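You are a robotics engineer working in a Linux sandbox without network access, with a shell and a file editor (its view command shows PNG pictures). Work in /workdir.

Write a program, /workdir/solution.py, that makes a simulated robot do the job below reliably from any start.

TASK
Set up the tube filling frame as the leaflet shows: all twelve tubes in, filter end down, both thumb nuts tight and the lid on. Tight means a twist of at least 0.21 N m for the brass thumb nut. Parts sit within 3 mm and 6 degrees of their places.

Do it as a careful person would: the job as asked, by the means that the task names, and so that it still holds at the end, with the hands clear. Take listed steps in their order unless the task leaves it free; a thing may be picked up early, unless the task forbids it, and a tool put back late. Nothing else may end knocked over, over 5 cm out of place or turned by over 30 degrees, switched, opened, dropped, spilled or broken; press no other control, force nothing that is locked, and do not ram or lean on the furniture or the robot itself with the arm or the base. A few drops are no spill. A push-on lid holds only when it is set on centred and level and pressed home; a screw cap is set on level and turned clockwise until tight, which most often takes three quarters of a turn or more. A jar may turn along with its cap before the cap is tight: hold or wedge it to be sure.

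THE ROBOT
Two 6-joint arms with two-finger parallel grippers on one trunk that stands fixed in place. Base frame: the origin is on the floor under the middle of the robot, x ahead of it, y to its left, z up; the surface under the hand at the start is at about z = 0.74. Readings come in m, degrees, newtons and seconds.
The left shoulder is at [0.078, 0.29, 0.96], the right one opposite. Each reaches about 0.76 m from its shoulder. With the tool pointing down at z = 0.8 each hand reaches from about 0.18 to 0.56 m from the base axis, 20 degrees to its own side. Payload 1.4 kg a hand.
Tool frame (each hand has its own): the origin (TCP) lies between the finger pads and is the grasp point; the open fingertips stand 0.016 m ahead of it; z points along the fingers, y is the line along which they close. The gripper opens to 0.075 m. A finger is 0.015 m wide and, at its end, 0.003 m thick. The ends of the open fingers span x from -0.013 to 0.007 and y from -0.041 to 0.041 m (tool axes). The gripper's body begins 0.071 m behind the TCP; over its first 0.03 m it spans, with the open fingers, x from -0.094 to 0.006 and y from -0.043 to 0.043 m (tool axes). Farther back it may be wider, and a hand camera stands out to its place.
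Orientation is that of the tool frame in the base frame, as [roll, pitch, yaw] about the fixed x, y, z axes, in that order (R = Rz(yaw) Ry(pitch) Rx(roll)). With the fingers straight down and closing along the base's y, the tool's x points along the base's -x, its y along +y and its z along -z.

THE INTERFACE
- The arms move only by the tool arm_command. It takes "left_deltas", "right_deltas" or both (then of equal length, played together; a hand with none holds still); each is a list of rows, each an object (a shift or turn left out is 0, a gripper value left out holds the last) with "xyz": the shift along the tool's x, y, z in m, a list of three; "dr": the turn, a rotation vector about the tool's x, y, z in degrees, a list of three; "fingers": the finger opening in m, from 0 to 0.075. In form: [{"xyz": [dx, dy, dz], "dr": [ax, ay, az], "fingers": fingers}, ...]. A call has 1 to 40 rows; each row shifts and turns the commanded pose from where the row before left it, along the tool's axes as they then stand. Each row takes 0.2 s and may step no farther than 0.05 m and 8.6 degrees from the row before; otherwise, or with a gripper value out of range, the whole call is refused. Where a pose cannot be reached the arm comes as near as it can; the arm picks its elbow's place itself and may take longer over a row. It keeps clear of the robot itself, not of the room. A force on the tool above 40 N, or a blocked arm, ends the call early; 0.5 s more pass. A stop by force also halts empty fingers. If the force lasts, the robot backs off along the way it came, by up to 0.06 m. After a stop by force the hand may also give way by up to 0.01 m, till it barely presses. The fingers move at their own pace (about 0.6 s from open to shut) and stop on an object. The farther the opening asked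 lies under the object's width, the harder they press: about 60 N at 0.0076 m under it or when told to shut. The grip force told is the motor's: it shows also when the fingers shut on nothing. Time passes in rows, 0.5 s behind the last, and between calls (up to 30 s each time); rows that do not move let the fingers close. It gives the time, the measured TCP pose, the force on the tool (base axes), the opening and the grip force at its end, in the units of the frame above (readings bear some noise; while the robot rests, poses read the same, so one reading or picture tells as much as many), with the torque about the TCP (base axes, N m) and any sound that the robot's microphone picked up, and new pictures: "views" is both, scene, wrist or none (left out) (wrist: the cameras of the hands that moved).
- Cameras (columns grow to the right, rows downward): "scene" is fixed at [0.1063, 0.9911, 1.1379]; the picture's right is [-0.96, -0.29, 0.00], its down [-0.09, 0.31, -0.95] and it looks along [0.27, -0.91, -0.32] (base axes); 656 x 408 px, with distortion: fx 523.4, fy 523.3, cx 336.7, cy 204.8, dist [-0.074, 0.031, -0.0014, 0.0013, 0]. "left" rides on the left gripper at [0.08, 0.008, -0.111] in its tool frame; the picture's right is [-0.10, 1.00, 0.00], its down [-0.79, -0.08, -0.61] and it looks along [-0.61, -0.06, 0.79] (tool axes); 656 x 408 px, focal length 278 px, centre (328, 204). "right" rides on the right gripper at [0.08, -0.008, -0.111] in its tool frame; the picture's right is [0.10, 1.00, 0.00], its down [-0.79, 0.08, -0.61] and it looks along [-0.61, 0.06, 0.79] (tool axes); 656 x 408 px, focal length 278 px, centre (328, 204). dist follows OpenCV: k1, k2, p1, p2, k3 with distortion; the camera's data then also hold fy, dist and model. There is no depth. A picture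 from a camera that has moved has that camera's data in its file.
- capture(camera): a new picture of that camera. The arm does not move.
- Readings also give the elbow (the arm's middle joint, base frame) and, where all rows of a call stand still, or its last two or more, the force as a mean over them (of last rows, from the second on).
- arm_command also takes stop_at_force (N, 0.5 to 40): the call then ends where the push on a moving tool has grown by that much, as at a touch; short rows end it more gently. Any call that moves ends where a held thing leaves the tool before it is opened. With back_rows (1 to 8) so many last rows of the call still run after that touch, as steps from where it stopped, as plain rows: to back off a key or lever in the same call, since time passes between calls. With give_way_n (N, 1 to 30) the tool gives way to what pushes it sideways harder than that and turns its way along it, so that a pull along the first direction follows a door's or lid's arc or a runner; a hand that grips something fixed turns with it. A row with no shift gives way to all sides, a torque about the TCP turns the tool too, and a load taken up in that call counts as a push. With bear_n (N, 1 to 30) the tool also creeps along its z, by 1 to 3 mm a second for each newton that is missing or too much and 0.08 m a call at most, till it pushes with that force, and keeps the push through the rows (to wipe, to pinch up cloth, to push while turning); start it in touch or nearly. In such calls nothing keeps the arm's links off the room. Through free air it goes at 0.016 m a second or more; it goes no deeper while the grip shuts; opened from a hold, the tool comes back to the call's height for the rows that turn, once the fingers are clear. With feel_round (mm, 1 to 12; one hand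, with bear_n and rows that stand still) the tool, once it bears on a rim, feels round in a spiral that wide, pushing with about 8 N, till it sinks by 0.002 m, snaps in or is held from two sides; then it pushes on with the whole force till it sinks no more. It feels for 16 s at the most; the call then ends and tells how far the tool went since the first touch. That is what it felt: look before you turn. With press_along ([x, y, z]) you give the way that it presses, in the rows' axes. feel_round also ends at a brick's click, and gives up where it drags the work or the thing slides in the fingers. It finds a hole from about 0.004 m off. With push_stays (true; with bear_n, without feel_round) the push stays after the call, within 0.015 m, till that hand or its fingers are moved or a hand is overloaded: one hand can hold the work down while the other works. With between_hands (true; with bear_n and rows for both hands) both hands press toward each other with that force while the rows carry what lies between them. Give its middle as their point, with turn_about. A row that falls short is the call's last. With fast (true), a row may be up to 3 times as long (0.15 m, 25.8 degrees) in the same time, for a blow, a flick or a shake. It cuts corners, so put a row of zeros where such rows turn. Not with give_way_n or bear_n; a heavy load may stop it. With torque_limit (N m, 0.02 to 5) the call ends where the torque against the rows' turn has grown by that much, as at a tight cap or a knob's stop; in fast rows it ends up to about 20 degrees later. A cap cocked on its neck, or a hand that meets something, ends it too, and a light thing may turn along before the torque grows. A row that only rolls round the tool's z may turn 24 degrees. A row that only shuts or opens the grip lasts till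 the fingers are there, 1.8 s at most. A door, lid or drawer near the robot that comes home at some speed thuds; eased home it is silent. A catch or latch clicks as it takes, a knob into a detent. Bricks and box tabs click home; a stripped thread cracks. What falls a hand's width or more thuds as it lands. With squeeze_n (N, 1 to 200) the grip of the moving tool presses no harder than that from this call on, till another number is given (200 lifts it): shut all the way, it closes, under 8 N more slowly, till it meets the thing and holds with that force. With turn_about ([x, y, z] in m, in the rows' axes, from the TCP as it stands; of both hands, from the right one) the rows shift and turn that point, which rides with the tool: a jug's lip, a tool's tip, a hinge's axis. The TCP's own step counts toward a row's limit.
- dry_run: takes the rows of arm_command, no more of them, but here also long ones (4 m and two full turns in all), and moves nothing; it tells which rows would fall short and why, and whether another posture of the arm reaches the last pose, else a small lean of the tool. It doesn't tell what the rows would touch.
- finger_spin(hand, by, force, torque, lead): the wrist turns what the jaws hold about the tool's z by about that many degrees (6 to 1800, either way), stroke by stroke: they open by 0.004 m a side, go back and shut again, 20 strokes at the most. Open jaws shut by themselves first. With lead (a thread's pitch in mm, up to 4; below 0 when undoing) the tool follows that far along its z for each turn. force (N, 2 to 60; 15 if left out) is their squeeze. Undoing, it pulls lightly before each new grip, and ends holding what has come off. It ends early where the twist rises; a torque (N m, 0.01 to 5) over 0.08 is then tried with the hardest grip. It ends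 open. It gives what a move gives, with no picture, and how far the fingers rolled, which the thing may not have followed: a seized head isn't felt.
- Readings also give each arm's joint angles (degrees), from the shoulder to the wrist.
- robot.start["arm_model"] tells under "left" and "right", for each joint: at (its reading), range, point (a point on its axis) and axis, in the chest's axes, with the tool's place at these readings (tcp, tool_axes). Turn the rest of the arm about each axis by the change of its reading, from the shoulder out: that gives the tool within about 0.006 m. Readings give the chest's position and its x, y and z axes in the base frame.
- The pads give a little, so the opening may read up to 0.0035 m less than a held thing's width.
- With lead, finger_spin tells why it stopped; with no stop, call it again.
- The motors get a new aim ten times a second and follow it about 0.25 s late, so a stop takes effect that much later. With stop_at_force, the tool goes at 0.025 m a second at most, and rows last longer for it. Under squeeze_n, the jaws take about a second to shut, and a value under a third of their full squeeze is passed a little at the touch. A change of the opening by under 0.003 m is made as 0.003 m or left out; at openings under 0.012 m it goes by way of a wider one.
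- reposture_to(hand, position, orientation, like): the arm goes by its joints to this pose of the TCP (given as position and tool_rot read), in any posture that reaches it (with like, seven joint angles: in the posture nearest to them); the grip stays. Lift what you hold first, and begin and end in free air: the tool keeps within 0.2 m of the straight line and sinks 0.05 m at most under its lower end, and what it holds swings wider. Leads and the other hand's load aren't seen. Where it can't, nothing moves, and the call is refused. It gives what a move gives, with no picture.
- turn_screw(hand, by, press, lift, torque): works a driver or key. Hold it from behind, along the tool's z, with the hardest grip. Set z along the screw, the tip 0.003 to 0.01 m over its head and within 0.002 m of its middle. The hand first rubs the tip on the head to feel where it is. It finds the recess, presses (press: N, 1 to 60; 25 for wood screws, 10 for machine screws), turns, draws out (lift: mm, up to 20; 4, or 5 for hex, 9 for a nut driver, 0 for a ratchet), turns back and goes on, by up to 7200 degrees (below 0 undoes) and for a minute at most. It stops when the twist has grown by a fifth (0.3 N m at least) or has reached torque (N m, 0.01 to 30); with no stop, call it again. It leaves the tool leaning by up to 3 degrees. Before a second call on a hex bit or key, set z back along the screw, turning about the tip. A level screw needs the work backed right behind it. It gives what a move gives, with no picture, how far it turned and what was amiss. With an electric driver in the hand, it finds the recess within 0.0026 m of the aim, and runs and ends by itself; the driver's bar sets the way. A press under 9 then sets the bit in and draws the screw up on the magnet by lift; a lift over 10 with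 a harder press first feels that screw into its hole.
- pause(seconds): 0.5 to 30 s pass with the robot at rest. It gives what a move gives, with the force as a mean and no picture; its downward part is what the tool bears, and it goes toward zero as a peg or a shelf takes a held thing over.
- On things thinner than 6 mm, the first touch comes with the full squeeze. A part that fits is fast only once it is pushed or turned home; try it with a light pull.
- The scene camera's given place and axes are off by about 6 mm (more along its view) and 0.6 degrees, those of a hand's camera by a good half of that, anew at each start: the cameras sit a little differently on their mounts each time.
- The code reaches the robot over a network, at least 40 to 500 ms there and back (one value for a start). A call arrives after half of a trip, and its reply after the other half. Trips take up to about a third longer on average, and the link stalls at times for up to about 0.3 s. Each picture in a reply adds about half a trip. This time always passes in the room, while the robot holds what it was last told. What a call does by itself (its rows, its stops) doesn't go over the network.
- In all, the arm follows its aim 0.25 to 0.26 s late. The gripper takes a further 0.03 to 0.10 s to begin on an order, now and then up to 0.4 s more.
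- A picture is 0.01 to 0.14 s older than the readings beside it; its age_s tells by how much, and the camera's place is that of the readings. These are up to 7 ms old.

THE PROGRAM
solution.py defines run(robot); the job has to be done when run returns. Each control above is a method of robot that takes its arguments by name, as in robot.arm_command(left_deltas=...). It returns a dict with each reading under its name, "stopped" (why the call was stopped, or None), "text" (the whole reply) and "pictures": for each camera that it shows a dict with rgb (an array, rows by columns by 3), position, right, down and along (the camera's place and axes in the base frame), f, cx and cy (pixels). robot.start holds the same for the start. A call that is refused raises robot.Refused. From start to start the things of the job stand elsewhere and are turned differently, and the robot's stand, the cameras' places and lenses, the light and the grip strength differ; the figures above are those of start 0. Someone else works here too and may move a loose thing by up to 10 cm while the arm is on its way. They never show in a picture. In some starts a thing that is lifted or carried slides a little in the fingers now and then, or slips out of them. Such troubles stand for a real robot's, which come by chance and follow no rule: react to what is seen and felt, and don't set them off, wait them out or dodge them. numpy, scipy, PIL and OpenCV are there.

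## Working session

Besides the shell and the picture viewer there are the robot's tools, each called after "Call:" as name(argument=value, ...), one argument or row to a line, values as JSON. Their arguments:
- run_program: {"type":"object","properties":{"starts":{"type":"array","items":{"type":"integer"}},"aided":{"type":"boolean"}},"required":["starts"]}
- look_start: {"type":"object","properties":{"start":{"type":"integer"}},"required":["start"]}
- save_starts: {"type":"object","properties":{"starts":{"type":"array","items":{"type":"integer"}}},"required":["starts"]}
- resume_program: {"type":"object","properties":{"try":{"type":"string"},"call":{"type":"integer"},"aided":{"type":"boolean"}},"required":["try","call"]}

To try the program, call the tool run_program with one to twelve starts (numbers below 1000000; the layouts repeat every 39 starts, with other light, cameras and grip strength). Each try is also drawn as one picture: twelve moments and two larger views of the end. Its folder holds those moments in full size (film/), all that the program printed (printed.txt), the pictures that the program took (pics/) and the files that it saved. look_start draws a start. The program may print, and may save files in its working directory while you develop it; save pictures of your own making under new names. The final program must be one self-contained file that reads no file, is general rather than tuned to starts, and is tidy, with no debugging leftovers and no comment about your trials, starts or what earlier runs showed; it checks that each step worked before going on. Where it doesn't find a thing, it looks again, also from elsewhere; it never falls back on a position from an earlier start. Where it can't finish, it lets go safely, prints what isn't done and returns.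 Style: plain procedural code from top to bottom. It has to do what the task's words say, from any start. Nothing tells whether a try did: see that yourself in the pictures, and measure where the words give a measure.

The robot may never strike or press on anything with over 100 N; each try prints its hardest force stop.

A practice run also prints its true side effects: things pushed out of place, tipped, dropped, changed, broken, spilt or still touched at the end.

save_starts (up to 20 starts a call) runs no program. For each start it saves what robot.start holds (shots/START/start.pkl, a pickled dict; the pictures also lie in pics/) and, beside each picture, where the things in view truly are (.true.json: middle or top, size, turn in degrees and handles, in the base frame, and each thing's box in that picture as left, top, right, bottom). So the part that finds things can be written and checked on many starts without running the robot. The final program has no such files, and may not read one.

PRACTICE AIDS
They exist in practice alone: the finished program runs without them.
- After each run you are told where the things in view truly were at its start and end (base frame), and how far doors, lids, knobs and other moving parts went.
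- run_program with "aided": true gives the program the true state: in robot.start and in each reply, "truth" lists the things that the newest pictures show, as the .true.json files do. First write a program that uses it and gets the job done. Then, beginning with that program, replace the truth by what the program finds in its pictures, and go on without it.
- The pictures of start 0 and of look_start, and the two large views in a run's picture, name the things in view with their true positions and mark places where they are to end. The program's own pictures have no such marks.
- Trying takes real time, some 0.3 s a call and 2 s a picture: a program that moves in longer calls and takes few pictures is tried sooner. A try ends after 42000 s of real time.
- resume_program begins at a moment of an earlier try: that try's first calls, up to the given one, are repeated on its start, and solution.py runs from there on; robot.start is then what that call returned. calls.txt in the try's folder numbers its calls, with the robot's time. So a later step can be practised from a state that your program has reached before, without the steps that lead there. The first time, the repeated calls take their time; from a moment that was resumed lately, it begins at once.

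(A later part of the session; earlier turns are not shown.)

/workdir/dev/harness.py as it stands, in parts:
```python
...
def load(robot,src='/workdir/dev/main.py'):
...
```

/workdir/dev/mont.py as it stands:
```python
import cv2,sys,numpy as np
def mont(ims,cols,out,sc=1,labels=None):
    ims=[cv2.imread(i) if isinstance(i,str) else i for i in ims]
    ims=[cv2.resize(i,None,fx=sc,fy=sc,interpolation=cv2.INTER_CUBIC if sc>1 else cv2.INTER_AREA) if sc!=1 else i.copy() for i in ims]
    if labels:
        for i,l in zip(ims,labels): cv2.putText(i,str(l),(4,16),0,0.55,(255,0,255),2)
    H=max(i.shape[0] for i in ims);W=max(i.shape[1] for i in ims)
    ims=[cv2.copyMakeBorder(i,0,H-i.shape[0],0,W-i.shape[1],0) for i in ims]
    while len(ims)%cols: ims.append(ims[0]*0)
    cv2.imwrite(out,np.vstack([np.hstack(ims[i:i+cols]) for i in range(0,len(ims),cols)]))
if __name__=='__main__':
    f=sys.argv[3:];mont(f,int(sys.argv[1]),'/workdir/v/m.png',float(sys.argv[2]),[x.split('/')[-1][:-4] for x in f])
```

```bash
cd /workdir/dev; export PYTHONPATH=.:$PYTHONPATH; sed -n 235,262p ../runs/065_start1269/calls.txt | tr '\n' ';'; python3 - <<'E'
import cv2,json
from mont import mont
ims=[]
for n in '255_left 256_right 259_left 260_left 267_left 268_left'.split():
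    im=cv2.imread(f'/workdir/runs/065_start1269/pics/{n}.png');cv2.putText(im,n,(5,400),0,.6,(0,255,255),2);ims.append(im)
    print(n,json.load(open(f'/workdir/runs/065_start1269/pics/{n}.json'))['position'])
mont(ims,2,'/workdir/v/m.png')
E
```

```text
235 545.9 s arm_command;236 548.9 s arm_command;237 554.0 s arm_command;238 557.4 s arm_command;239 560.7 s arm_command;240 563.7 s arm_command;241 566.8 s arm_command;242 570.9 s arm_command;243 573.7 s arm_command;244 576.9 s arm_command;245 579.8 s arm_command;246 584.1 s arm_command;247 588.7 s arm_command;248 592.9 s arm_command;249 599.1 s arm_command;250 602.0 s arm_command;251 605.7 s arm_command;252 609.4 s arm_command;253 614.7 s arm_command;254 618.6 s arm_command;255 620.9 s arm_command;256 622.0 s arm_command;257 628.1 s arm_command;258 631.5 s arm_command;259 634.9 s arm_command;260 640.6 s arm_command;261 645.2 s arm_command;262 648.4 s arm_command;255_left [0.2917, 0.0728, 0.9585]
256_right [0.3692, -0.2617, 0.9031]
259_left [0.2924, 0.0744, 0.9979]
260_left [0.2073, 0.2791, 0.9774]
267_left [0.208, 0.2799, 1.0476]
268_left [0.2901, 0.1042, 1.0677]
```

View /workdir/v/m.png

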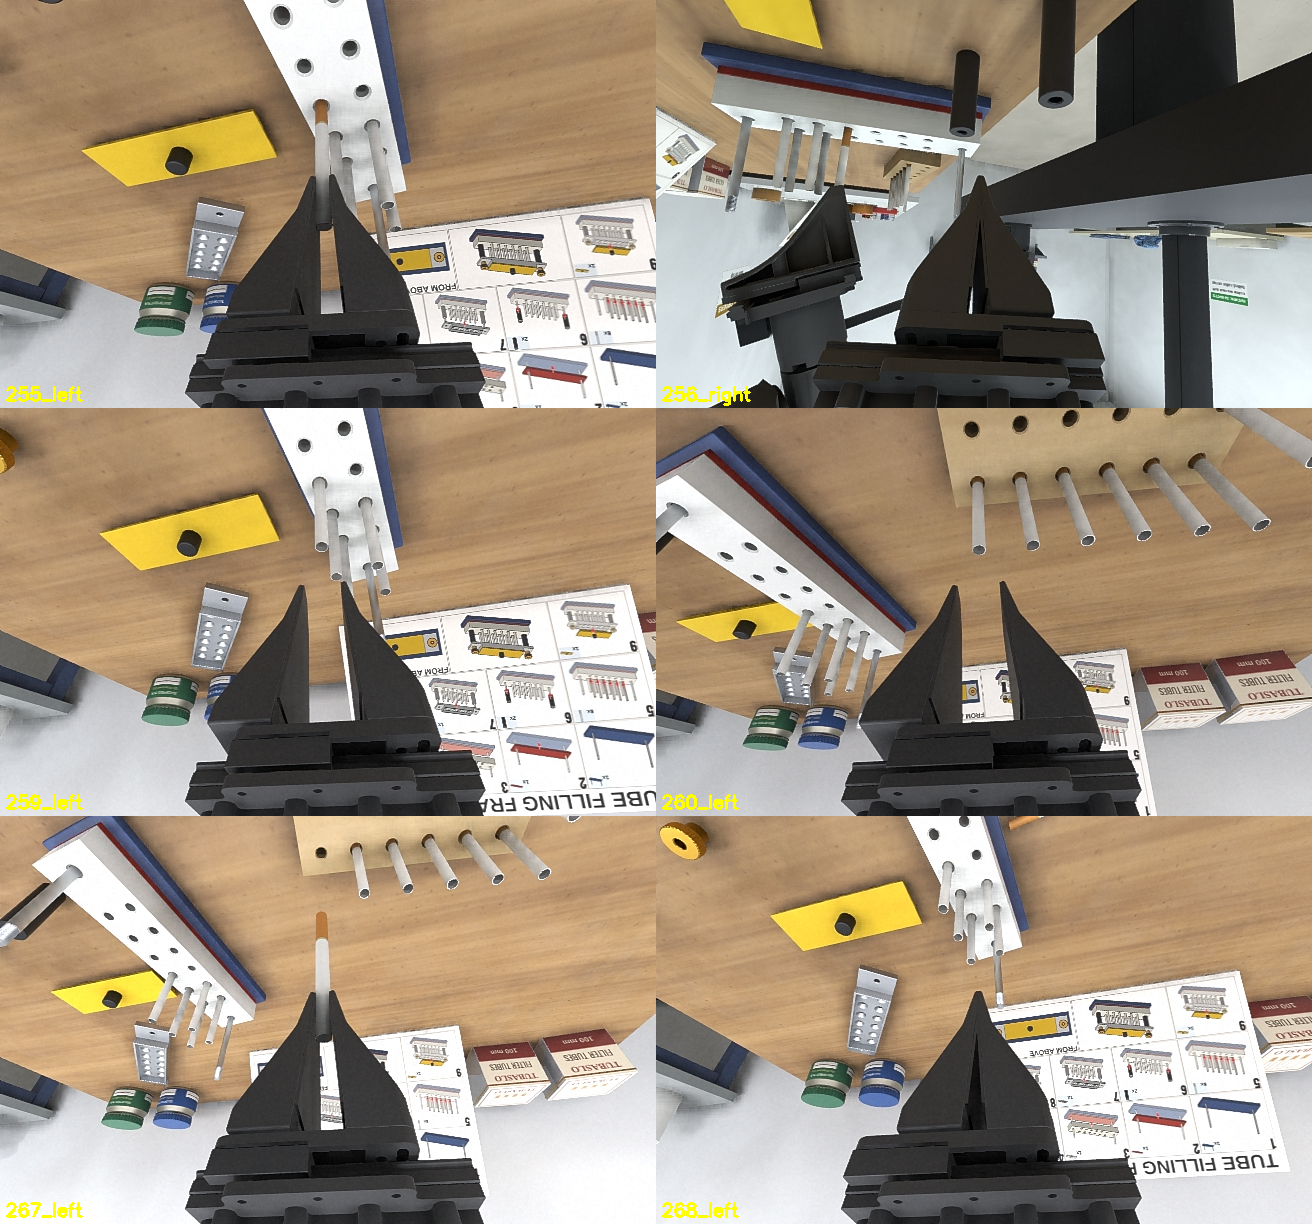

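```bash
cd /workdir/dev; export PYTHONPATH=.:$PYTHONPATH; python3 - <<'E'
import cv2,json,glob,numpy as np
from mont import mont
fs=sorted(glob.glob('/workdir/runs/065_start1251/pics/*.png'),key=lambda f:int(f.split('/')[-1].split('_')[0]))
i0=len(fs)-8*13-4
ims=[]
for f in fs[i0:i0+12]:
    im=cv2.resize(cv2.imread(f),None,fx=.7,fy=.7);cv2.putText(im,f.split('/')[-1],(5,275),0,.6,(0,255,255),2);ims.append(im)
mont(ims,3,'/workdir/v/m.png')
E
grep -n "^def " ../src/b_see.py; sed -n '/^def trial_poses/,$p' ../src/b_see.py
```

```text
14:def corners(low, high):
18:def hand_pieces(hand, opening):
27:def arm_balls(hand, angles):
35:def ramp(values, low, high):
39:def wood_tone(view, tones):
53:def colour_maps(view):
69:def project(view, points):
74:def robot_mask(view):
92:def make_view(hand, picture):
101:def note_camera(view):
105:def pixel_index(view, pixels):
110:def edge_table(part):
144:def face_table(part):
159:def occluders(camera):
171:def hidden(blockers, points, owners):
180:def edge_rows(name, eye):
214:def outline(view, name, pose, blockers):
233:def sample(image, pixels):
238:def find_edges(view, line, reach):
259:def relative(view, name):
266:def coarse_step(view, lines, pose, covariance):
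291:def match(view, name, pose, covariance, step, blockers, reaches):
313:def fitting_share(line, fitting):
321:def fit(view, name, needed=0.6, search=False):
351:def shrink(cross, covariance, information):
356:def revisit(view):
362:def solve_afresh(views, prior, play):
387:def remember():
391:def probes(solid):
403:def tube_probes(places, gaps):
408:def known_pixels(view, skip):
423:def colour_score(views, masks, tries, colour, inside, around, wood_share=0.0):
439:def candidates(views, name, solid, near, radius):
482:def trial_poses(views, name, near, radius, fallen):
500:def trial_share(views, name):
512:def detect(views, name, near=(520, 50), radius=720, fallen=False):
def trial_poses(views, name, near, radius, fallen):
    """Where a part may be, upright first.

    Once it has left the fingers, a tube may also be in the rack, and a nut or a sleeve may have toppled.
    Of a sleeve, the end toward the robot then counts as the top.
    """
    poses = candidates(views, name, SOLIDS[kind(name)][0], near, radius)
    if fallen and name in TUBES:
        return poses + [pose @ shift(0, 0, 6) for pose in poses]
    if fallen and name in NUTS:
        return poses + [pose @ turn(2, yaw * DEG) @ rest for rest in RESTS["nut"][::-1]
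                        for yaw in range(0, 360, 30 if rest[0, 3] else 360) for pose in poses]
    if fallen and name in SLEEVES:
        return poses + [pose @ turn(2, np.pi * (pose[0, 0] < 0)) @ RESTS["sleeve"][0]
                        for pose in candidates(views, name, ("box", BLACK, 0, 0, 35, 11, 0, 15), near, radius)]
    return poses


def trial_share(views, name):
    """Fit a part and what it carries to pictures. The rack would also fit a hole aside, but for its last two tubes."""
    shares = {member: [] for member in family(name)[::-1]}
    for view in views:
        if len(views) > 1:
            revisit(view)
        for member, found in shares.items():
            found += [share for share in [fit(view, member)] if share is not None]
    worst = sorted(np.mean(found) for member, found in shares.items() if found and member in TUBES)[:2]
    return min(np.mean(sum(shares.values(), []) or [0]), 0.35 + np.mean(worst) if worst and name == "rack" else 1)


def detect(views, name, near=(520, 50), radius=720, fallen=False):
    """Search pictures for a part on the table, and take it into the filter."""
    best = (0, remember())
    if name == "rack" and name not in S["pose"]:
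        set_pose(name, None, flat(-2000, 0), on_table(1, 1))
        for tube, (x, y) in zip(TUBES, RACK_HOLES):
            set_pose(tube, name, where(name) @ shift(x, y, 6), spread((0.3, 0.3, 1), 0.3))
    prepared = remember()
    for pose in trial_poses(views, name, near, radius, fallen):
        lying = toppled(pose)
        if lying and best[0] > 0.85:
            break
        set_pose(name, None, pose, on_table(12 if lying else 3, 6 if len(views) == 1 else 4))
        share = trial_share(sorted(views, key=lambda view: length(view["camera"][:3, 3] - pose[:3, 3])), name)
        share -= 0.05 * lying
        if share > max(best[0], 0.7 if name == "rack" else 0.78 if len(views) == 1 else 0.55):
            best = (share, remember())
        S.update({key: value.copy() for key, value in prepared.items()})
    S.update(best[1])
    return best[0]
```

View /workdir/v/m.png

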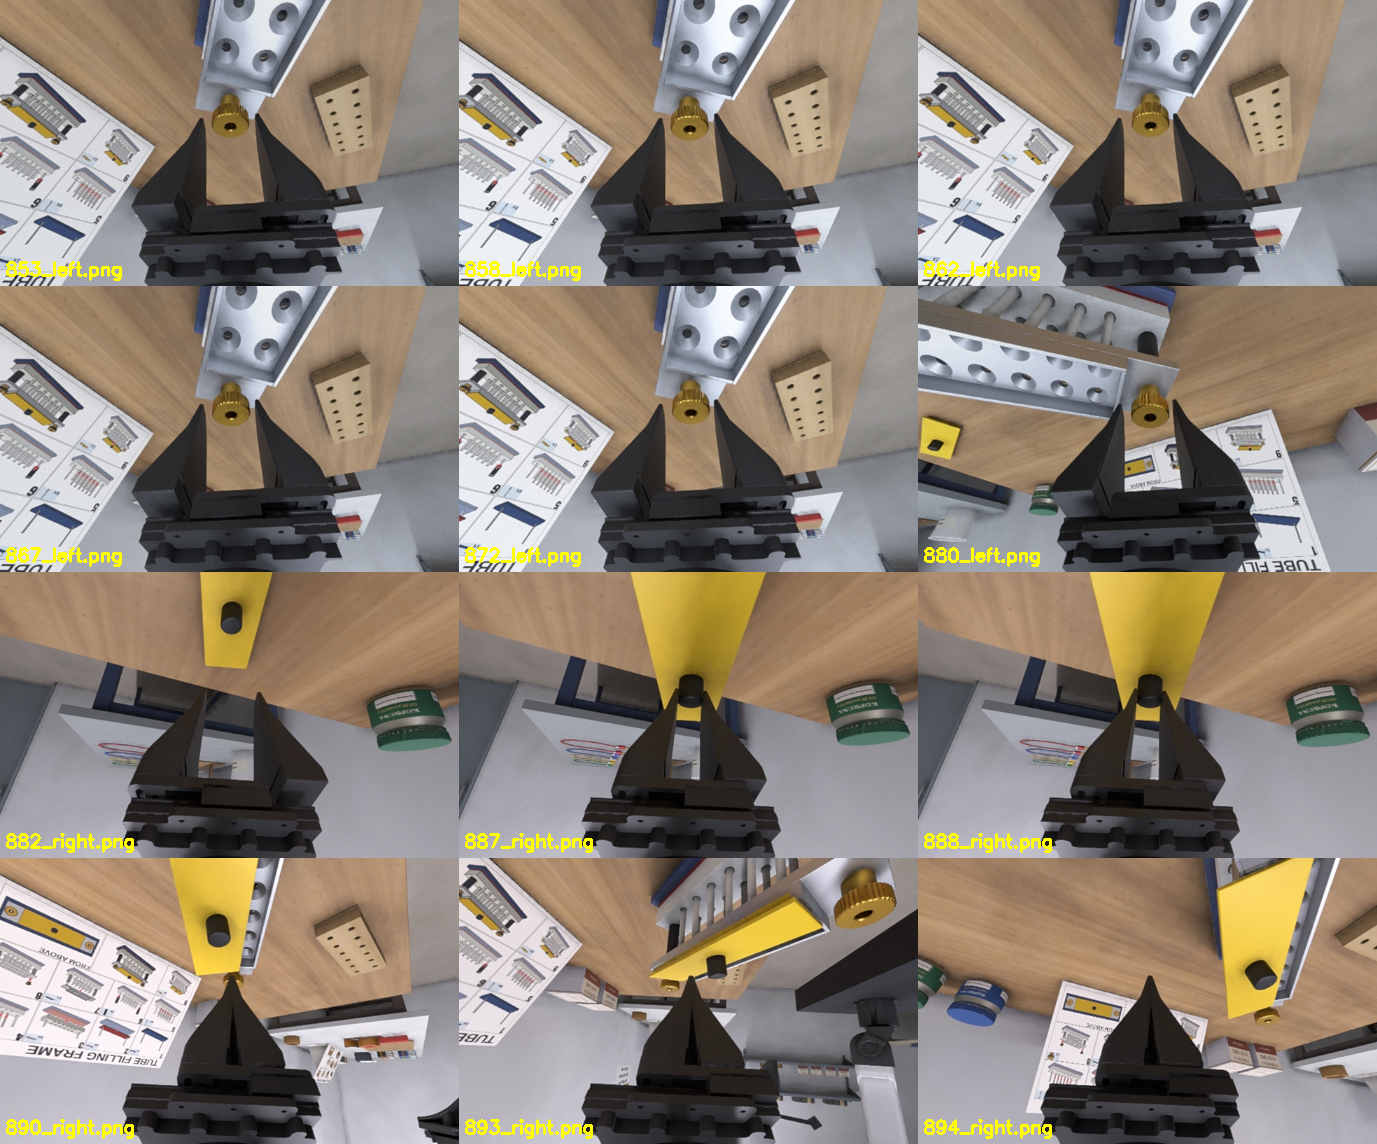

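```bash
cd /workdir; sed -n 259,349p src/b_see.py; sed -n 387,481p src/b_see.py; grep -n -A4 "^def on_table\|^def toppled\|^def upright\|^def spread\|^def flat" src/a_core.py; grep -n -A22 "^def set_pose" src/a_core.py
```

```text
def relative(view, name):
    """A part's pose in the camera's frame, and how that depends on the filter's state."""
    camera, camera_jacobian = true_camera(view)
    pose, jacobian = where_with_jacobian(name)
    return inverse(camera) @ pose, adjoint(inverse(pose)) @ (jacobian - camera_jacobian)


def coarse_step(view, lines, pose, covariance):
    """The likely shift of a part that lays its outlines best on its colours."""
    line = {key: np.concatenate([each[key] for each in lines]) for key in ("points", "normals", "colour")}
    chosen = np.flatnonzero(line["colour"] != ANY)
    chosen = chosen[::max(1, len(chosen) // 110)]
    if len(chosen) < 6:
        return np.zeros(6)
    points, normals, colour = (line[key][chosen] for key in ("points", "normals", "colour"))
    local = apply(inverse(pose), points)
    motions = np.array([np.cross(axis, local) for axis in np.eye(3)] + [axis + 0 * local for axis in np.eye(3)])
    values, vectors = np.linalg.eigh(covariance)
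    factor = vectors * np.sqrt(np.maximum(values, 0))
    motions = (factor.T @ (motions @ pose[:3, :3].T).reshape(6, -1)).astype(np.float32)
    random = np.random.default_rng(0)
    tries = np.r_[np.zeros((1, 6)), random.normal(size=(1500, 6)) * 1.2]
    for width in (0.5, 0.35, 0.22, 0.14, 0.09, 0.05, 0.03):
        pixels = project(view, points + (tries.astype(np.float32) @ motions).reshape(len(tries), -1, 3))
        inside, outside = (view["maps"][(colour, *pixel_index(view, pixels + k * normals))] for k in (-1.6, 1.6))
        score = np.where(colour == LIGHT, 0.3 + 1.5 * (inside - outside), inside * (1 - 0.7 * outside))
        score = np.where(view["mask"][pixel_index(view, pixels)], 0.35, score).mean(1) - 0.004 * (tries ** 2).sum(1)
        best = tries[np.argsort(-score)[:12]]
        tries = np.r_[best, np.repeat(best, 25, 0) + random.normal(size=(300, 6)) * width]
    return factor @ best[0]


def match(view, name, pose, covariance, step, blockers, reaches):
    """Lay a part's edges on those in the picture. Gives its shift, what that tells, and the share that fits."""
    for reach in reaches:
        line = outline(view, name, pose @ to_pose(step), blockers)
        if line["weight"].sum() < 5:
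            return step, None, 0.0
        offsets, found = find_edges(view, line, reach)
        found &= (line["colour"] != ANY) | (reach < 5)
        slopes, errors, start = line["slopes"], offsets, step
        members = line["edge"] == np.unique(line["edge"])[:, None]
        firmness = 1 / (0.2 ** 2 + (0.15 * line["scale"].mean()) ** 2)
        for tolerance in (reach / 2, reach / 3, reach / 4):
            weights = found * line["weight"] / 0.4 ** 2 / (1 + (errors / tolerance) ** 2) ** 2
            sums = (members * weights) @ slopes
            weighted = slopes.T * weights - (sums.T / (members @ weights + firmness)) @ (members * weights)
            information = weighted @ slopes
            step = covariance @ np.linalg.solve(np.eye(6) + information @ covariance,
                                                weighted @ (offsets + slopes @ start))
            errors = offsets - slopes @ (step - start)
    return step, information, fitting_share(line, found & (abs(errors) < 1.0))


def fitting_share(line, fitting):
    """The share of a part's edges that fit; low also where those fail that hold it against one way of sliding."""
    weights = line["weight"] * np.where(line["colour"] == ANY, 0.5, 1)
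    slopes = line["slopes"][:, 2:5] * (1 / 80, 1, 1) / line["scale"][:, None]
    kept, whole = (2 * np.eye(3) + (slopes.T * each) @ slopes for each in (weights * fitting, weights))
    return min(weights @ fitting / weights.sum(), 1.6 * np.linalg.eigvals(np.linalg.solve(whole, kept)).real.min())


def fit(view, name, needed=0.6, search=False):
    """Correct the filter by one part in one picture. Gives the share of its edges that fit, None if it is hidden."""
    camera = true_camera(view)[0]
    pose, jacobian = relative(view, name)
    covariance = jacobian @ S["cov"] @ jacobian.T
    blockers = occluders(camera)
    line = outline(view, name, pose, blockers)
    view["weights"][name] = line["weight"].sum()
    if view["weights"][name] < 7:
        return None
    step, reaches = np.zeros(6), (3.5, 2.5, 2)
    if name in SIDE:
        reaches = (18, 12, 7, 4, 2.5)
    elif search or np.percentile(((line["slopes"] @ covariance) * line["slopes"]).sum(1), 80) > 1.6 ** 2:
        lines = [outline(view, each, inverse(camera) @ where(each), blockers) for each in family(name)]
        step, reaches = coarse_step(view, lines, pose, covariance), (6, 5, 4, 3, 2)
        blockers = occluders(camera @ pose @ inverse(pose @ to_pose(step)))
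    step, information, share = match(view, name, pose, covariance, step, blockers, reaches)
    precision = np.linalg.inv(covariance + 1e-12 * np.eye(6))
    if share < needed or step @ precision @ step > 40:
        return min(share, needed - 0.01)
    cross = S["cov"] @ jacobian.T
    shrink(cross, covariance, information)
    goal = pose @ to_pose(step)
    for _ in range(1 if length(step[3:]) < 2 else 3):
        correct(cross @ precision @ to_step(inverse(relative(view, name)[0]) @ goal))
    S["fits"][id(view), name] = (goal, information, precision @ step)
    return share

def remember():
    return {key: S[key].copy() for key in ("arms", "cov", "pose", "parent", "fits")}


def probes(solid):
    """Points on a solid's colour, and points round it (x, y, outward x and y, near and far height)."""
    _, colour, _, _, half_x, half_y, bottom, top = solid
    xs, ys = (np.linspace(-1, 1, 2 + int(h / 12)) * max(0.62 * h, h - 6) if h > 5 else [0] for h in (half_x, half_y))
    inside = [(x, y, top - 1) for x in xs for y in ys]
    if top - bottom > 40:
        inside += [(0, 0, z) for z in np.linspace(5, top - 12, 6)]
    around = [(x, k * (half_y + 7), 0, k, 0, top) for x in xs for k in (-1, 1)]
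    around += [(k * (half_x + 7), y, k, 0, 0, top) for y in ys for k in (-1, 1)]
    return colour, np.array(inside), np.array(around)


def tube_probes(places, gaps):
    return (PALE, np.array([(x, y, z) for x, y in places for z in (45, 70, 98)]),
            np.array([(x, y, 0, 0, 60, 60) for x, y in gaps]))


def known_pixels(view, skip):
    """The pixels that the robot or parts other than these hide."""
    mask = view["mask"].astype(np.uint8)
    to_camera = inverse(true_camera(view)[0])
    for name in S["pose"]:
        for _, _, x, y, half_x, half_y, bottom, top in SOLIDS[kind(name)] if name not in skip else ():
            box = corners((x - half_x, y - half_y, bottom), (x + half_x, y + half_y, top))
            box = apply(to_camera @ where(name), box)
            if box[:, 2].min() > 20:
                hull = cv2.convexHull(project(view, box).round().astype(np.int32))
                cv2.fillConvexPoly(mask, hull, 1)
                cv2.polylines(mask, [hull], True, 1, 2)
    return mask > 0


def colour_score(views, masks, tries, colour, inside, around, wood_share=0.0):
    """How well parts at these places (x, y, yaw) agree with the colours of the pictures."""
    poses, sums = flat(*tries.T).astype(np.float32), np.zeros((4, len(tries)))
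    backs = inverse(poses)
    for view, mask in zip(views, masks):
        seen_from = inverse(view["camera"]).astype(np.float32) @ poses
        facing = ((apply(backs, view["camera"][:3, 3])[:, None, :2] - around[:, :2]) * around[:, 2:4]).sum(2) > 0
        ring = np.dstack([np.tile(around[:, :2], (len(tries), 1, 1)), np.where(facing, around[:, 4], around[:, 5])])
        on, off = (pixel_index(view, project(view, apply(seen_from, points))) for points in (inside, ring))
        clear = (1 - view["maps"][colour][off]) * (1 - wood_share + wood_share * view["maps"][WOOD][off])
        weight = np.minimum(1, 400 / length(seen_from[:, :3, 3])) ** 3
        sums += weight * np.array([(view["maps"][colour][on] * ~mask[on]).mean(1), (~mask[on]).mean(1),
                                   (clear * ~mask[off]).mean(1), (~mask[off]).mean(1)])
    return sums[0] / (sums[1] + 0.4 * np.maximum(1 - sums[1], 0.3)) * (sums[2] + 0.06) / (sums[3] + 0.1)


def candidates(views, name, solid, near, radius):
    """Likely poses of a part of this shape on the table by its colour, best first. The rack is known by its tubes."""
    if name == "rack" and not children(name):
        return []
    if name == "rack":
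        places = np.array([S["pose"][tube][:2, 3] for tube in children(name)])
        pattern = tube_probes(places, [(x, y) for x in (-112, -96, -64, -32, 0, 32, 64, 96, 112) for y in (-18, 18)])
    else:
        pattern = probes(solid) + (0.6,)
    masks, spots = [known_pixels(view, family(name)) for view in views], []
    for view, mask in zip(views, masks):
        camera, (rows, columns) = view["camera"], np.nonzero((view["maps"][pattern[0]] > 0.6) & ~mask)
        rays = np.c_[(np.c_[columns, rows] - view["centre"]) / view["focal"], np.ones(len(rows))] @ camera[:3, :3].T
        hits = camera[:2, 3] + rays[:, :2] * (camera[2, 3] - pattern[1][:, 2].mean()) / np.maximum(-rays[:, 2:], 1e-3)
        spots.append(hits[(length(hits - near) < radius) & (length(hits - camera[:2, 3]) < 2.2 * camera[2, 3])])
    spots = np.vstack(spots)
    if S["inland"] is not None:
        spots = spots[S["inland"][cells(spots)] > (0 if name == "rack" else -35)]
    spots = np.unique((spots / 4).round() @ (1, 1j)) * 4
    if len(spots) < 4:
        return []
    random = S["random"]
    spots = np.c_[spots.real, spots.imag, np.zeros(len(spots))]
    if name == "rack":
        single = tube_probes([(0, 0)], [(-11, 0), (11, 0), (0, -11), (0, 11)])
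        spots = spots[np.argsort(-colour_score(views, masks, spots, *single))[:80]]
    tries = spots[random.integers(len(spots), size=8000)] + random.uniform(-np.pi, np.pi, (8000, 1)) * (0, 0, 1)
    if name == "rack":
        tries[:, :2] = (flat(*tries.T) @ shift(*-places[random.integers(len(places), size=8000)].T))[:, :2, 3]
    for width in (12, 8, 5, 3, 2, 1, 0):
        score = colour_score(views, masks, tries, *pattern)
        order, best = np.argsort(-score), []
        while len(order) and len(best) < 8:
            best.append(order[0])
            order = order[length(tries[order, :2] - tries[order[0], :2]) > 25]
        result = [flat(*tries[i]) for i in best if score[i] > max(0.35, 0.8 * score.max())]
        noise = random.normal(size=(60 * len(best), 3)) * (width, width, width / 70)
        tries = np.r_[tries[best], np.repeat(tries[best], 60, 0) + noise]
    if name == "rack" and result:
        result[1:1] = [result[0] @ shift(x) for x in (-32, 32, -64, 64)]
    return result[:7 if name == "rack" else 3]


36:def flat(x, y, yaw=0.0):
37-    return shift(x, y) @ turn(2, yaw)
38-
39-
40-def inverse(pose):
--
83:def spread(turns, shifts):
84-    """Six standard deviations from degrees and mm."""
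85-    return np.r_[np.broadcast_to(turns, 3) * DEG, np.broadcast_to(shifts, 3)]
86-
87-
--
261:def upright(name):
262-    """A frame at a part's place that has the room's axes."""
263-    return shift(*where(name)[:3, 3])
264-
265-
266:def toppled(pose):
267-    return pose[2, 2] < 0.9
268-
269-
270-def where_with_jacobian(name):
--
296:def on_table(degrees, distance):
297-    return spread((0.05, 0.05, degrees), (distance, distance, 0.2))
298-
299-
300-def correct(change):
290:def set_pose(name, parent, pose, deviations, frame=None):
291-    S["parent"][name], S["pose"][name] = parent, inverse(where(parent)) @ pose
292-    S["cov"][PART_SLOT[name]] = S["cov"][:, PART_SLOT[name]] = 0
293-    loosen(name, deviations, frame)
294-
295-
296-def on_table(degrees, distance):
297-    return spread((0.05, 0.05, degrees), (distance, distance, 0.2))
298-
299-
300-def correct(change):
301-    S["arms"] += change[:60]
302-    for name in S["pose"]:
303-        S["pose"][name] = S["pose"][name] @ to_pose(change[PART_SLOT[name]])
304-
305-
306-def age_filter(hand, travel, amount=1):
307-    """The play in the joints changes when the arm moves."""
308-    keep = np.exp(-travel / (12 * DEG))
309-    slot = np.arange(60)[ARM_SLOT[hand]]
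310-    play, offset = slot[PLAY], slot[OFFSET]
311-    S["arms"][play] *= keep
312-    S["cov"][play] *= keep
```

```bash
cd /workdir; sed -n 165,243p src/e_plan.py; sed -n 436,450p src/e_plan.py; sed -n 35,68p src/b_see.py; sed -n 108,258p src/b_see.py
```

```text
def grasp_costs(name):
    return {hand: GRASPS[kind(name)][2] for hand in SIDE}


def onward_costs(name):
    """For each hand and grasp, the cost of seating a part that has been taken."""
    _, holding, costs = GRASPS[kind(name)]
    maps = obstacles([name])
    return {hand: costs + seat_costs(hand, name, seat_poses(name), holding, maps)[0].min((0, 2)) for hand in SIDE}


def outline_points(name):
    _, _, _, _, half_x, half_y, _, _ = SOLIDS[kind(name)][0]
    return lattice((-half_x, -half_y, 0), (half_x, half_y, 0), 18)


def table_spots(name, lying, keep_clear):
    """Free poses for a part on the table, and what they cost for being cramped, near the edge or far to go."""
    blocked = (part_heights(standing([name])) > 0) | (S["ground"] > 0)
    room, long = distance_from(blocked if keep_clear is None else blocked | keep_clear), len(symmetries(name)) == 2
    yaws = YAWS[::2] if lying else np.arange(0, 180, 10) if long else np.zeros(1)
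    spots = flat(*np.meshgrid(np.arange(200, 720, 18), np.arange(-600, 720, 24), yaws * DEG)).reshape(-1, 4, 4)
    if lying:
        spots = spots @ RESTS[kind(name)][0]
    index = cells(apply(spots, part_points(name)[::11] if lying else outline_points(name)))
    gaps, inland = room[index].min(1), S["inland"][index].min(1) - 40 * lying
    costs = 2 * ramp(gaps, 65, 15) ** 2 + 2 * ramp(inland, 30, -10) ** 2
    costs = costs + length(spots[:, :2, 3] - where(name)[:2, 3]) / 600
    return (each[(gaps > 16) & (inland > (-10 if long else 12))] for each in (spots, costs))


def stage_plan(name, holds, onward, keep_clear=None, lying=False):
    """The best spot on the table to set a part on: cost, hand, number of the hold, and the part's pose there.

    For each hand, holds gives the tool's poses on the held part and their costs.
    A sleeve or nut that can't be stood up from these is laid where a better hold can be had.
    """
    taking, maps = GRASPS[kind(name)][0], obstacles([name])
    spots, extra = table_spots(name, lying, keep_clear)

    def rate(chosen, maps):
        sets = [(hand, table_costs(hand, name, spots[chosen], poses, maps) + costs[:, None])
                for hand, (poses, costs) in holds.items() if len(poses)]
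        takes = [(table_costs(hand, name, spots[chosen], taking[costs <= costs.min() + 4], maps).min(2)
                  + costs[costs <= costs.min() + 4]).min(1) for hand, costs in onward.items()]
        return sets, extra[chosen] + np.min([costs.min((1, 2)) for _, costs in sets], 0) + 0.5 * np.min(takes, 0)

    plans = [(np.inf, None, None, None)]
    if not len(spots) or not any(len(poses) for poses, _ in holds.values()):
        return plans[0]
    totals = in_batches(lambda chosen: rate(chosen, None)[1], np.arange(len(spots)))
    for spot in np.argsort(totals)[:150]:
        if totals[spot] + 0.5 > min(plan[0] for plan in plans):
            break
        sets, total = rate([spot], maps)
        hand, costs = min(sets, key=lambda each: each[1].min())
        if costs.min() < IMPOSSIBLE:
            _, hold, spin = best(costs)
            plans.append((total[0], hand, hold, spots[spot] @ symmetries(name)[spin]))
    if len(plans) == 1 and kind(name) in RESTS and not lying:
        return stage_plan(name, holds, grasp_costs(name), keep_clear, True)
    return min(plans, key=lambda plan: plan[0])


def relay_plan(name, onward, keep_clear=None):
    """The cheapest way to move a part to a better spot: cost, hand and grasp."""
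    holding, picks = grasps_on(name)[1], pick_costs(name, obstacles())
    usable = {hand: np.argsort(costs.min(1))[:min(8, (costs.min(1) < IMPOSSIBLE).sum())]
              for hand, costs in picks.items()}
    holds = {hand: (holding[grasps], picks[hand].min(1)[grasps]) for hand, grasps in usable.items()}
    cost, hand, hold, _ = stage_plan(name, holds, onward, keep_clear)
    if hand is None:
        return cost, None, None
    grasp = usable[hand][hold]
    return cost, hand, grasp_poses(name, grasp, picks[hand][grasp].argmin())


        area[cells(apply(flat(*path.T), outline_points(name)))] = True
    return distance_from(area) < margin


def reach_to(name):
    return length((where(name) - SHOULDER[nearer_hand(name)])[:2, 3])


def lane_to(name):
    """The part of the table that a hand needs to reach for a far part, and the loose parts on it, nearest first."""
    points, area = apply(where(name), outline_points(name)), np.zeros(GRID_SHAPE, bool)
    area[cells(np.linspace(points, points + 160 * unit(SHOULDER[nearer_hand(name)][:3, 3] - points), 12))] = True
    gaps = distance_from(area)
    loose = [other for other in children(None) if other not in (name, "rack", "base")]
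    return gaps < 50, sorted((other for other in loose if gaps[part_heights([other]) > 0].min() < 50), key=reach_to)
def ramp(values, low, high):
    return np.clip((values - low) / (high - low), 0, 1)


def wood_tone(view, tones):
    """The tone of the table's wood in a picture. A camera's first idea of it comes from the middle of the table."""
    hand, few = view["hand"], tones[::3, ::3].reshape(-1, 3)
    if hand not in S["wood"]:
        points = apply(inverse(view["camera"]), lattice((350, -500, 0), (650, 550, 0), 14))
        index = pixel_index(view, project(view, points))
        S["wood"][hand] = np.median(tones[index][(points[:, 2] > 50) & ~view["mask"][index]], 0)
    for window in (0.11, 0.07, 0.05):
        wood = (abs(few[:, :2] - S["wood"][hand][:2]).max(1) < window) & (few[:, 2] > 4.2)
        if wood.mean() > 0.03:
            S["wood"][hand] = np.median(few[wood], 0)
    return S["wood"][hand]


def colour_maps(view):
    """How well each pixel fits each colour, judged against the wood of the table."""
    logs = np.log(cv2.GaussianBlur(view["rgb"], (0, 0), 0.7) + 8)
    tones = np.stack([logs[..., 0] - logs[..., 1], logs[..., 1] - logs[..., 2], logs[..., 1]], -1)
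    red, yellow, light = np.moveaxis(tones - wood_tone(view, tones), -1, 0)
    blue, cold = ramp(-yellow, 0.38, 0.5), ramp(-red - yellow, 0.16, 0.34)
    glare = ramp(yellow - red, 0.04, 0.16) * ramp(light, 0.2, 0.35)
    brass = np.maximum(ramp(yellow, 0.16, 0.42), glare)
    return np.array([ramp(np.hypot(red, 0.75 * yellow), 0.17, 0.09) * ramp(light, -1.0, -0.7), blue,
                     ramp(red - yellow, 0.25, 0.55), brass, brass * ramp(light, -0.3, 0.05),
                     ramp(red + yellow, 0.1, 0.5), cold * (1 - blue) * ramp(light, -0.65, -0.3),
                     cold * (1 - blue) * ramp(light, -0.9, -0.5),
                     ramp(-light, 0.3, 0.7) * (1 - blue) * ramp(red, 0.25, 0.1), ramp(light, -1.2, 0.8),
                     np.zeros_like(red)], np.float16)




def edge_table(part):
    """Rows of point, tangent, the two faces' normals, outward direction, colour, solid, edge number and spacing."""
    rows, up, number = [], np.array([0.0, 0, 1]), itertools.count()

    def add(points, tangent, first, second, outward, colour, solid):
        columns = [np.broadcast_to(v, points.shape) for v in (points, tangent, first, second, outward)]
        tail = (colour, solid, next(number), length(points[1] - points[0]))
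        rows.append(np.c_[np.hstack(columns), np.tile(tail, (len(points), 1))])

    def circle(count):
        angles = np.arange(count) * 2 * np.pi / count
        return np.c_[np.cos(angles), np.sin(angles), np.zeros(count)]

    for solid, (form, colour, x, y, half_x, half_y, bottom, top) in enumerate(SOLIDS[part]):
        centre, half = np.array([x, y, (bottom + top) / 2]), np.array([half_x, half_y, (top - bottom) / 2])
        if form == "rod":
            rim = circle(28 if half_x > 6 else 16)
            for end in (up, -up):
                add(centre + (rim + end) * half, np.cross(up, rim), end, rim, end + rim, colour, solid)
            continue
        for axis, a, b in itertools.product(range(3), (-1, 1), (-1, 1)):
            along, first, second = np.eye(3)[axis], a * np.eye(3)[(axis + 1) % 3], b * np.eye(3)[(axis + 2) % 3]
            count = int(half[axis] / 2.8)
            outer = form != "wall" or (first + second)[:2] @ (x, y) > 0
            if count > 1 and outer and (form == "box" or (first + second)[2] > 0):
                steps = (np.arange(count)[:, None] + 0.5) * 2 / count - 1
                faces = (first, second, first + second) if form == "box" else (up, 0, first + second - up)
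                add(centre + (first + second + steps * along) * half, along, *faces, colour, solid)
    for x, y, radius, z in HOLES.get(part, ()):
        rim = circle(16)
        add((x, y, z) + radius * rim, np.cross(up, rim), up if z else -up, 0, -rim, ANY if radius > 6 else LIGHT, 0)
    return np.vstack(rows)


def face_table(part):
    """Ten planes round each solid, a little wider than it is."""
    angles = np.arange(8) * np.pi / 4
    normals = np.r_[np.c_[np.cos(angles), np.sin(angles), np.zeros(8)], [(0, 0, 1), (0, 0, -1)]]
    offsets = []
    for form, _, x, y, half_x, half_y, bottom, top in SOLIDS[part]:
        width = np.full(8, half_x) if form == "rod" else abs(normals[:8, :2]) @ (half_x, half_y)
        offsets.append(np.r_[width + 1.2 + normals[:8, :2] @ (x, y), top, -bottom])
    return normals, np.array(offsets)


EDGES = {part: edge_table(part) for part in SOLIDS}
FACES = {part: face_table(part) for part in SOLIDS}


def occluders(camera):
    """The faces of all solids in the camera's frame, and whose they are."""
    normals, offsets, owners = [np.zeros((0, 10, 3))], [np.zeros((0, 10))], []
    for name in S["pose"]:
        pose = inverse(camera) @ where(name)
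        turned, distances = FACES[kind(name)][0] @ pose[:3, :3].T, FACES[kind(name)][1]
        normals.append(np.broadcast_to(turned, distances.shape + (3,)))
        offsets.append(distances + turned @ pose[:3, 3])
        owners += [10 * PARTS.index(name) + solid for solid in range(len(distances))]
    return np.concatenate(normals), np.concatenate(offsets), np.array(owners, int)


def hidden(blockers, points, owners):
    normals, offsets, others = blockers
    slopes = normals @ points.T
    crossings = offsets[..., None] / np.where(abs(slopes) < 1e-9, 1e-9, slopes)
    enter = np.where(slopes < 0, crossings, 0).max(1)
    leave = np.where(slopes > 0, crossings, np.inf).min(1)
    return ((enter < leave) & (enter < 1 - 1.5 / length(points)) & (others[:, None] != owners)).any(0)


def edge_rows(name, eye):
    """The rows of the edge table that show from a point, and the flanks of round solids; for a hand, its fingers."""
    if name in SIDE:
        zs = np.arange(10.0, -50, -1.5)
        ys = S["opening"][name] / 2 + np.interp(-zs, -FINGER[:, 0], FINGER[:, 3])
        return np.array([(8, side * y, z, 0, side * rise, -1.5, *[0, side, 0] * 3, BLACK, 0, side * (9 - z // 20), 1.5)
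                         for y, z, rise in zip(ys, zs, np.gradient(ys)) for side in (-1, 1)])
    table = EDGES[kind(name)].copy()
    if name == "pad" and S["parent"][name] in SIDE:
        table[:, 1] *= S["opening"][S["parent"][name]] / 56
    if S["parent"][name] is not None:
        table[table[:, 15] == PALE, 15] = PAPER
    if name == "tray":
        table = table[(table[:, 15] != ANY) | (length(eye - table[:, :3]) < 200)]
    if name in NUTS:
        # where the neck meets the head, it is brass on brass
        table = table[(table[:, 16] == 0) | (table[:, 2] < 8)]
    facing = (unit(eye - table[:, :3])[:, None] * table[:, 6:12].reshape(-1, 2, 3)).sum(2)
    mirroring = (table[:, 15] == BLUE) & (facing.max(1) < 0.3)
    rows = [table[((facing > 0.08).sum(1) == 1) & ~mirroring]]
    for solid, (form, colour, x, y, radius, _, bottom, top) in enumerate(SOLIDS[kind(name)]):
        offset = eye[:2] - (x, y)
        if form == "rod" and length(offset) > radius + 25:
            zs = np.arange(bottom + 3, top - 1, 4)
            for side in (-1, 1):
                angle = np.arctan2(offset[1], offset[0]) + side * np.arccos(radius / length(offset))
                out = (np.cos(angle), np.sin(angle), 0)
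                row = np.tile((x + radius * out[0], y + radius * out[1], 0, 0, 0, 1, *out * 3, colour, solid,
                               40 + 2 * solid + (side > 0), 0), (len(zs), 1))
                row[:, 2], row[:, 18] = zs, 4 * np.cos(np.arctan2(eye[2] - zs, length(offset)))
                rows.append(row)
    return np.vstack(rows)


def outline(view, name, pose, blockers):
    """The visible edge points of a part whose pose is given in the camera's frame."""
    eye = inverse(pose)[:3, 3]
    table = edge_rows(name, eye)
    points = apply(pose, table[:, :3])
    if name not in SIDE:
        seen = (points[:, 2] > 45) & ~view["mask"][pixel_index(view, project(view, points))]
        seen[seen] = ~hidden(blockers, points[seen], 10 * PARTS.index(name) + table[seen, 16])
        table, points = table[seen], points[seen]
    planes = np.cross(table[:, 3:6], table[:, :3] - eye)
    planes *= np.sign((planes * table[:, 12:15]).sum(1))[:, None]
    normals = planes @ pose[:2, :3].T
    scale = view["focal"] / points[:, 2]
    slopes = planes * (scale / (length(normals) + 1e-9))[:, None]
    return dict(local=table[:, :3], points=points, pixels=project(view, points), normals=unit(normals), scale=scale,
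                slopes=np.c_[np.cross(table[:, :3], slopes), slopes], colour=table[:, 15].astype(int),
                edge=table[:, 17].astype(int), weight=np.minimum(1, table[:, 18] * scale / 3))


def sample(image, pixels):
    pixels = pixels.astype(np.float32)
    return cv2.remap(image, pixels[..., 0], pixels[..., 1], cv2.INTER_CUBIC, borderMode=cv2.BORDER_REPLICATE)


def find_edges(view, line, reach):
    """How far along its normal each edge point has a step from its colour, and whether it has one."""
    steps = np.arange(-reach - 2, reach + 2.01, 0.5)
    pixels = line["pixels"][:, None] + steps[:, None] * line["normals"][:, None]
    along = line["normals"][:, None, ::-1] * (-0.8, 0.8)
    profile = np.mean([sample(view["rgb"], pixels + k * along) for k in (-1, 0, 1)], 0).clip(0, 255)
    linear = (profile / 255) ** 2.2
    slope = length(linear[:, 4:-2] - linear[:, 2:-4])
    contrast = length(profile[:, 6:-2] - profile[:, 2:-6])
    colour = view["maps"][(line["colour"][:, None], *pixel_index(view, pixels))]
    fall = np.where(line["colour"][:, None] == ANY, 0.3, colour[:, :-8] - colour[:, 8:])
    fall = np.maximum(fall, 0.15 * colour[:, :-8] * (line["colour"][:, None] == PAPER))
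    peak = (slope[:, 1:-1] >= slope[:, 2:]) & (slope[:, 1:-1] > slope[:, :-2]) & (contrast > 10) & (fall > 0.05)
    score = peak * np.minimum(contrast, 60) * np.minimum(fall, 0.5) * np.exp(-(steps[4:-4] / reach) ** 2)
    rows, best = np.arange(len(score)), score.argmax(1)
    before, middle, after = (slope[rows, best + k] for k in range(3))
    offsets = steps[4:-4][best] + 0.25 * (before - after) / np.minimum(before - 2 * middle + after, -1e-9)
    found = score.max(1) > 0
    return np.where(found, offsets, 0), found
```

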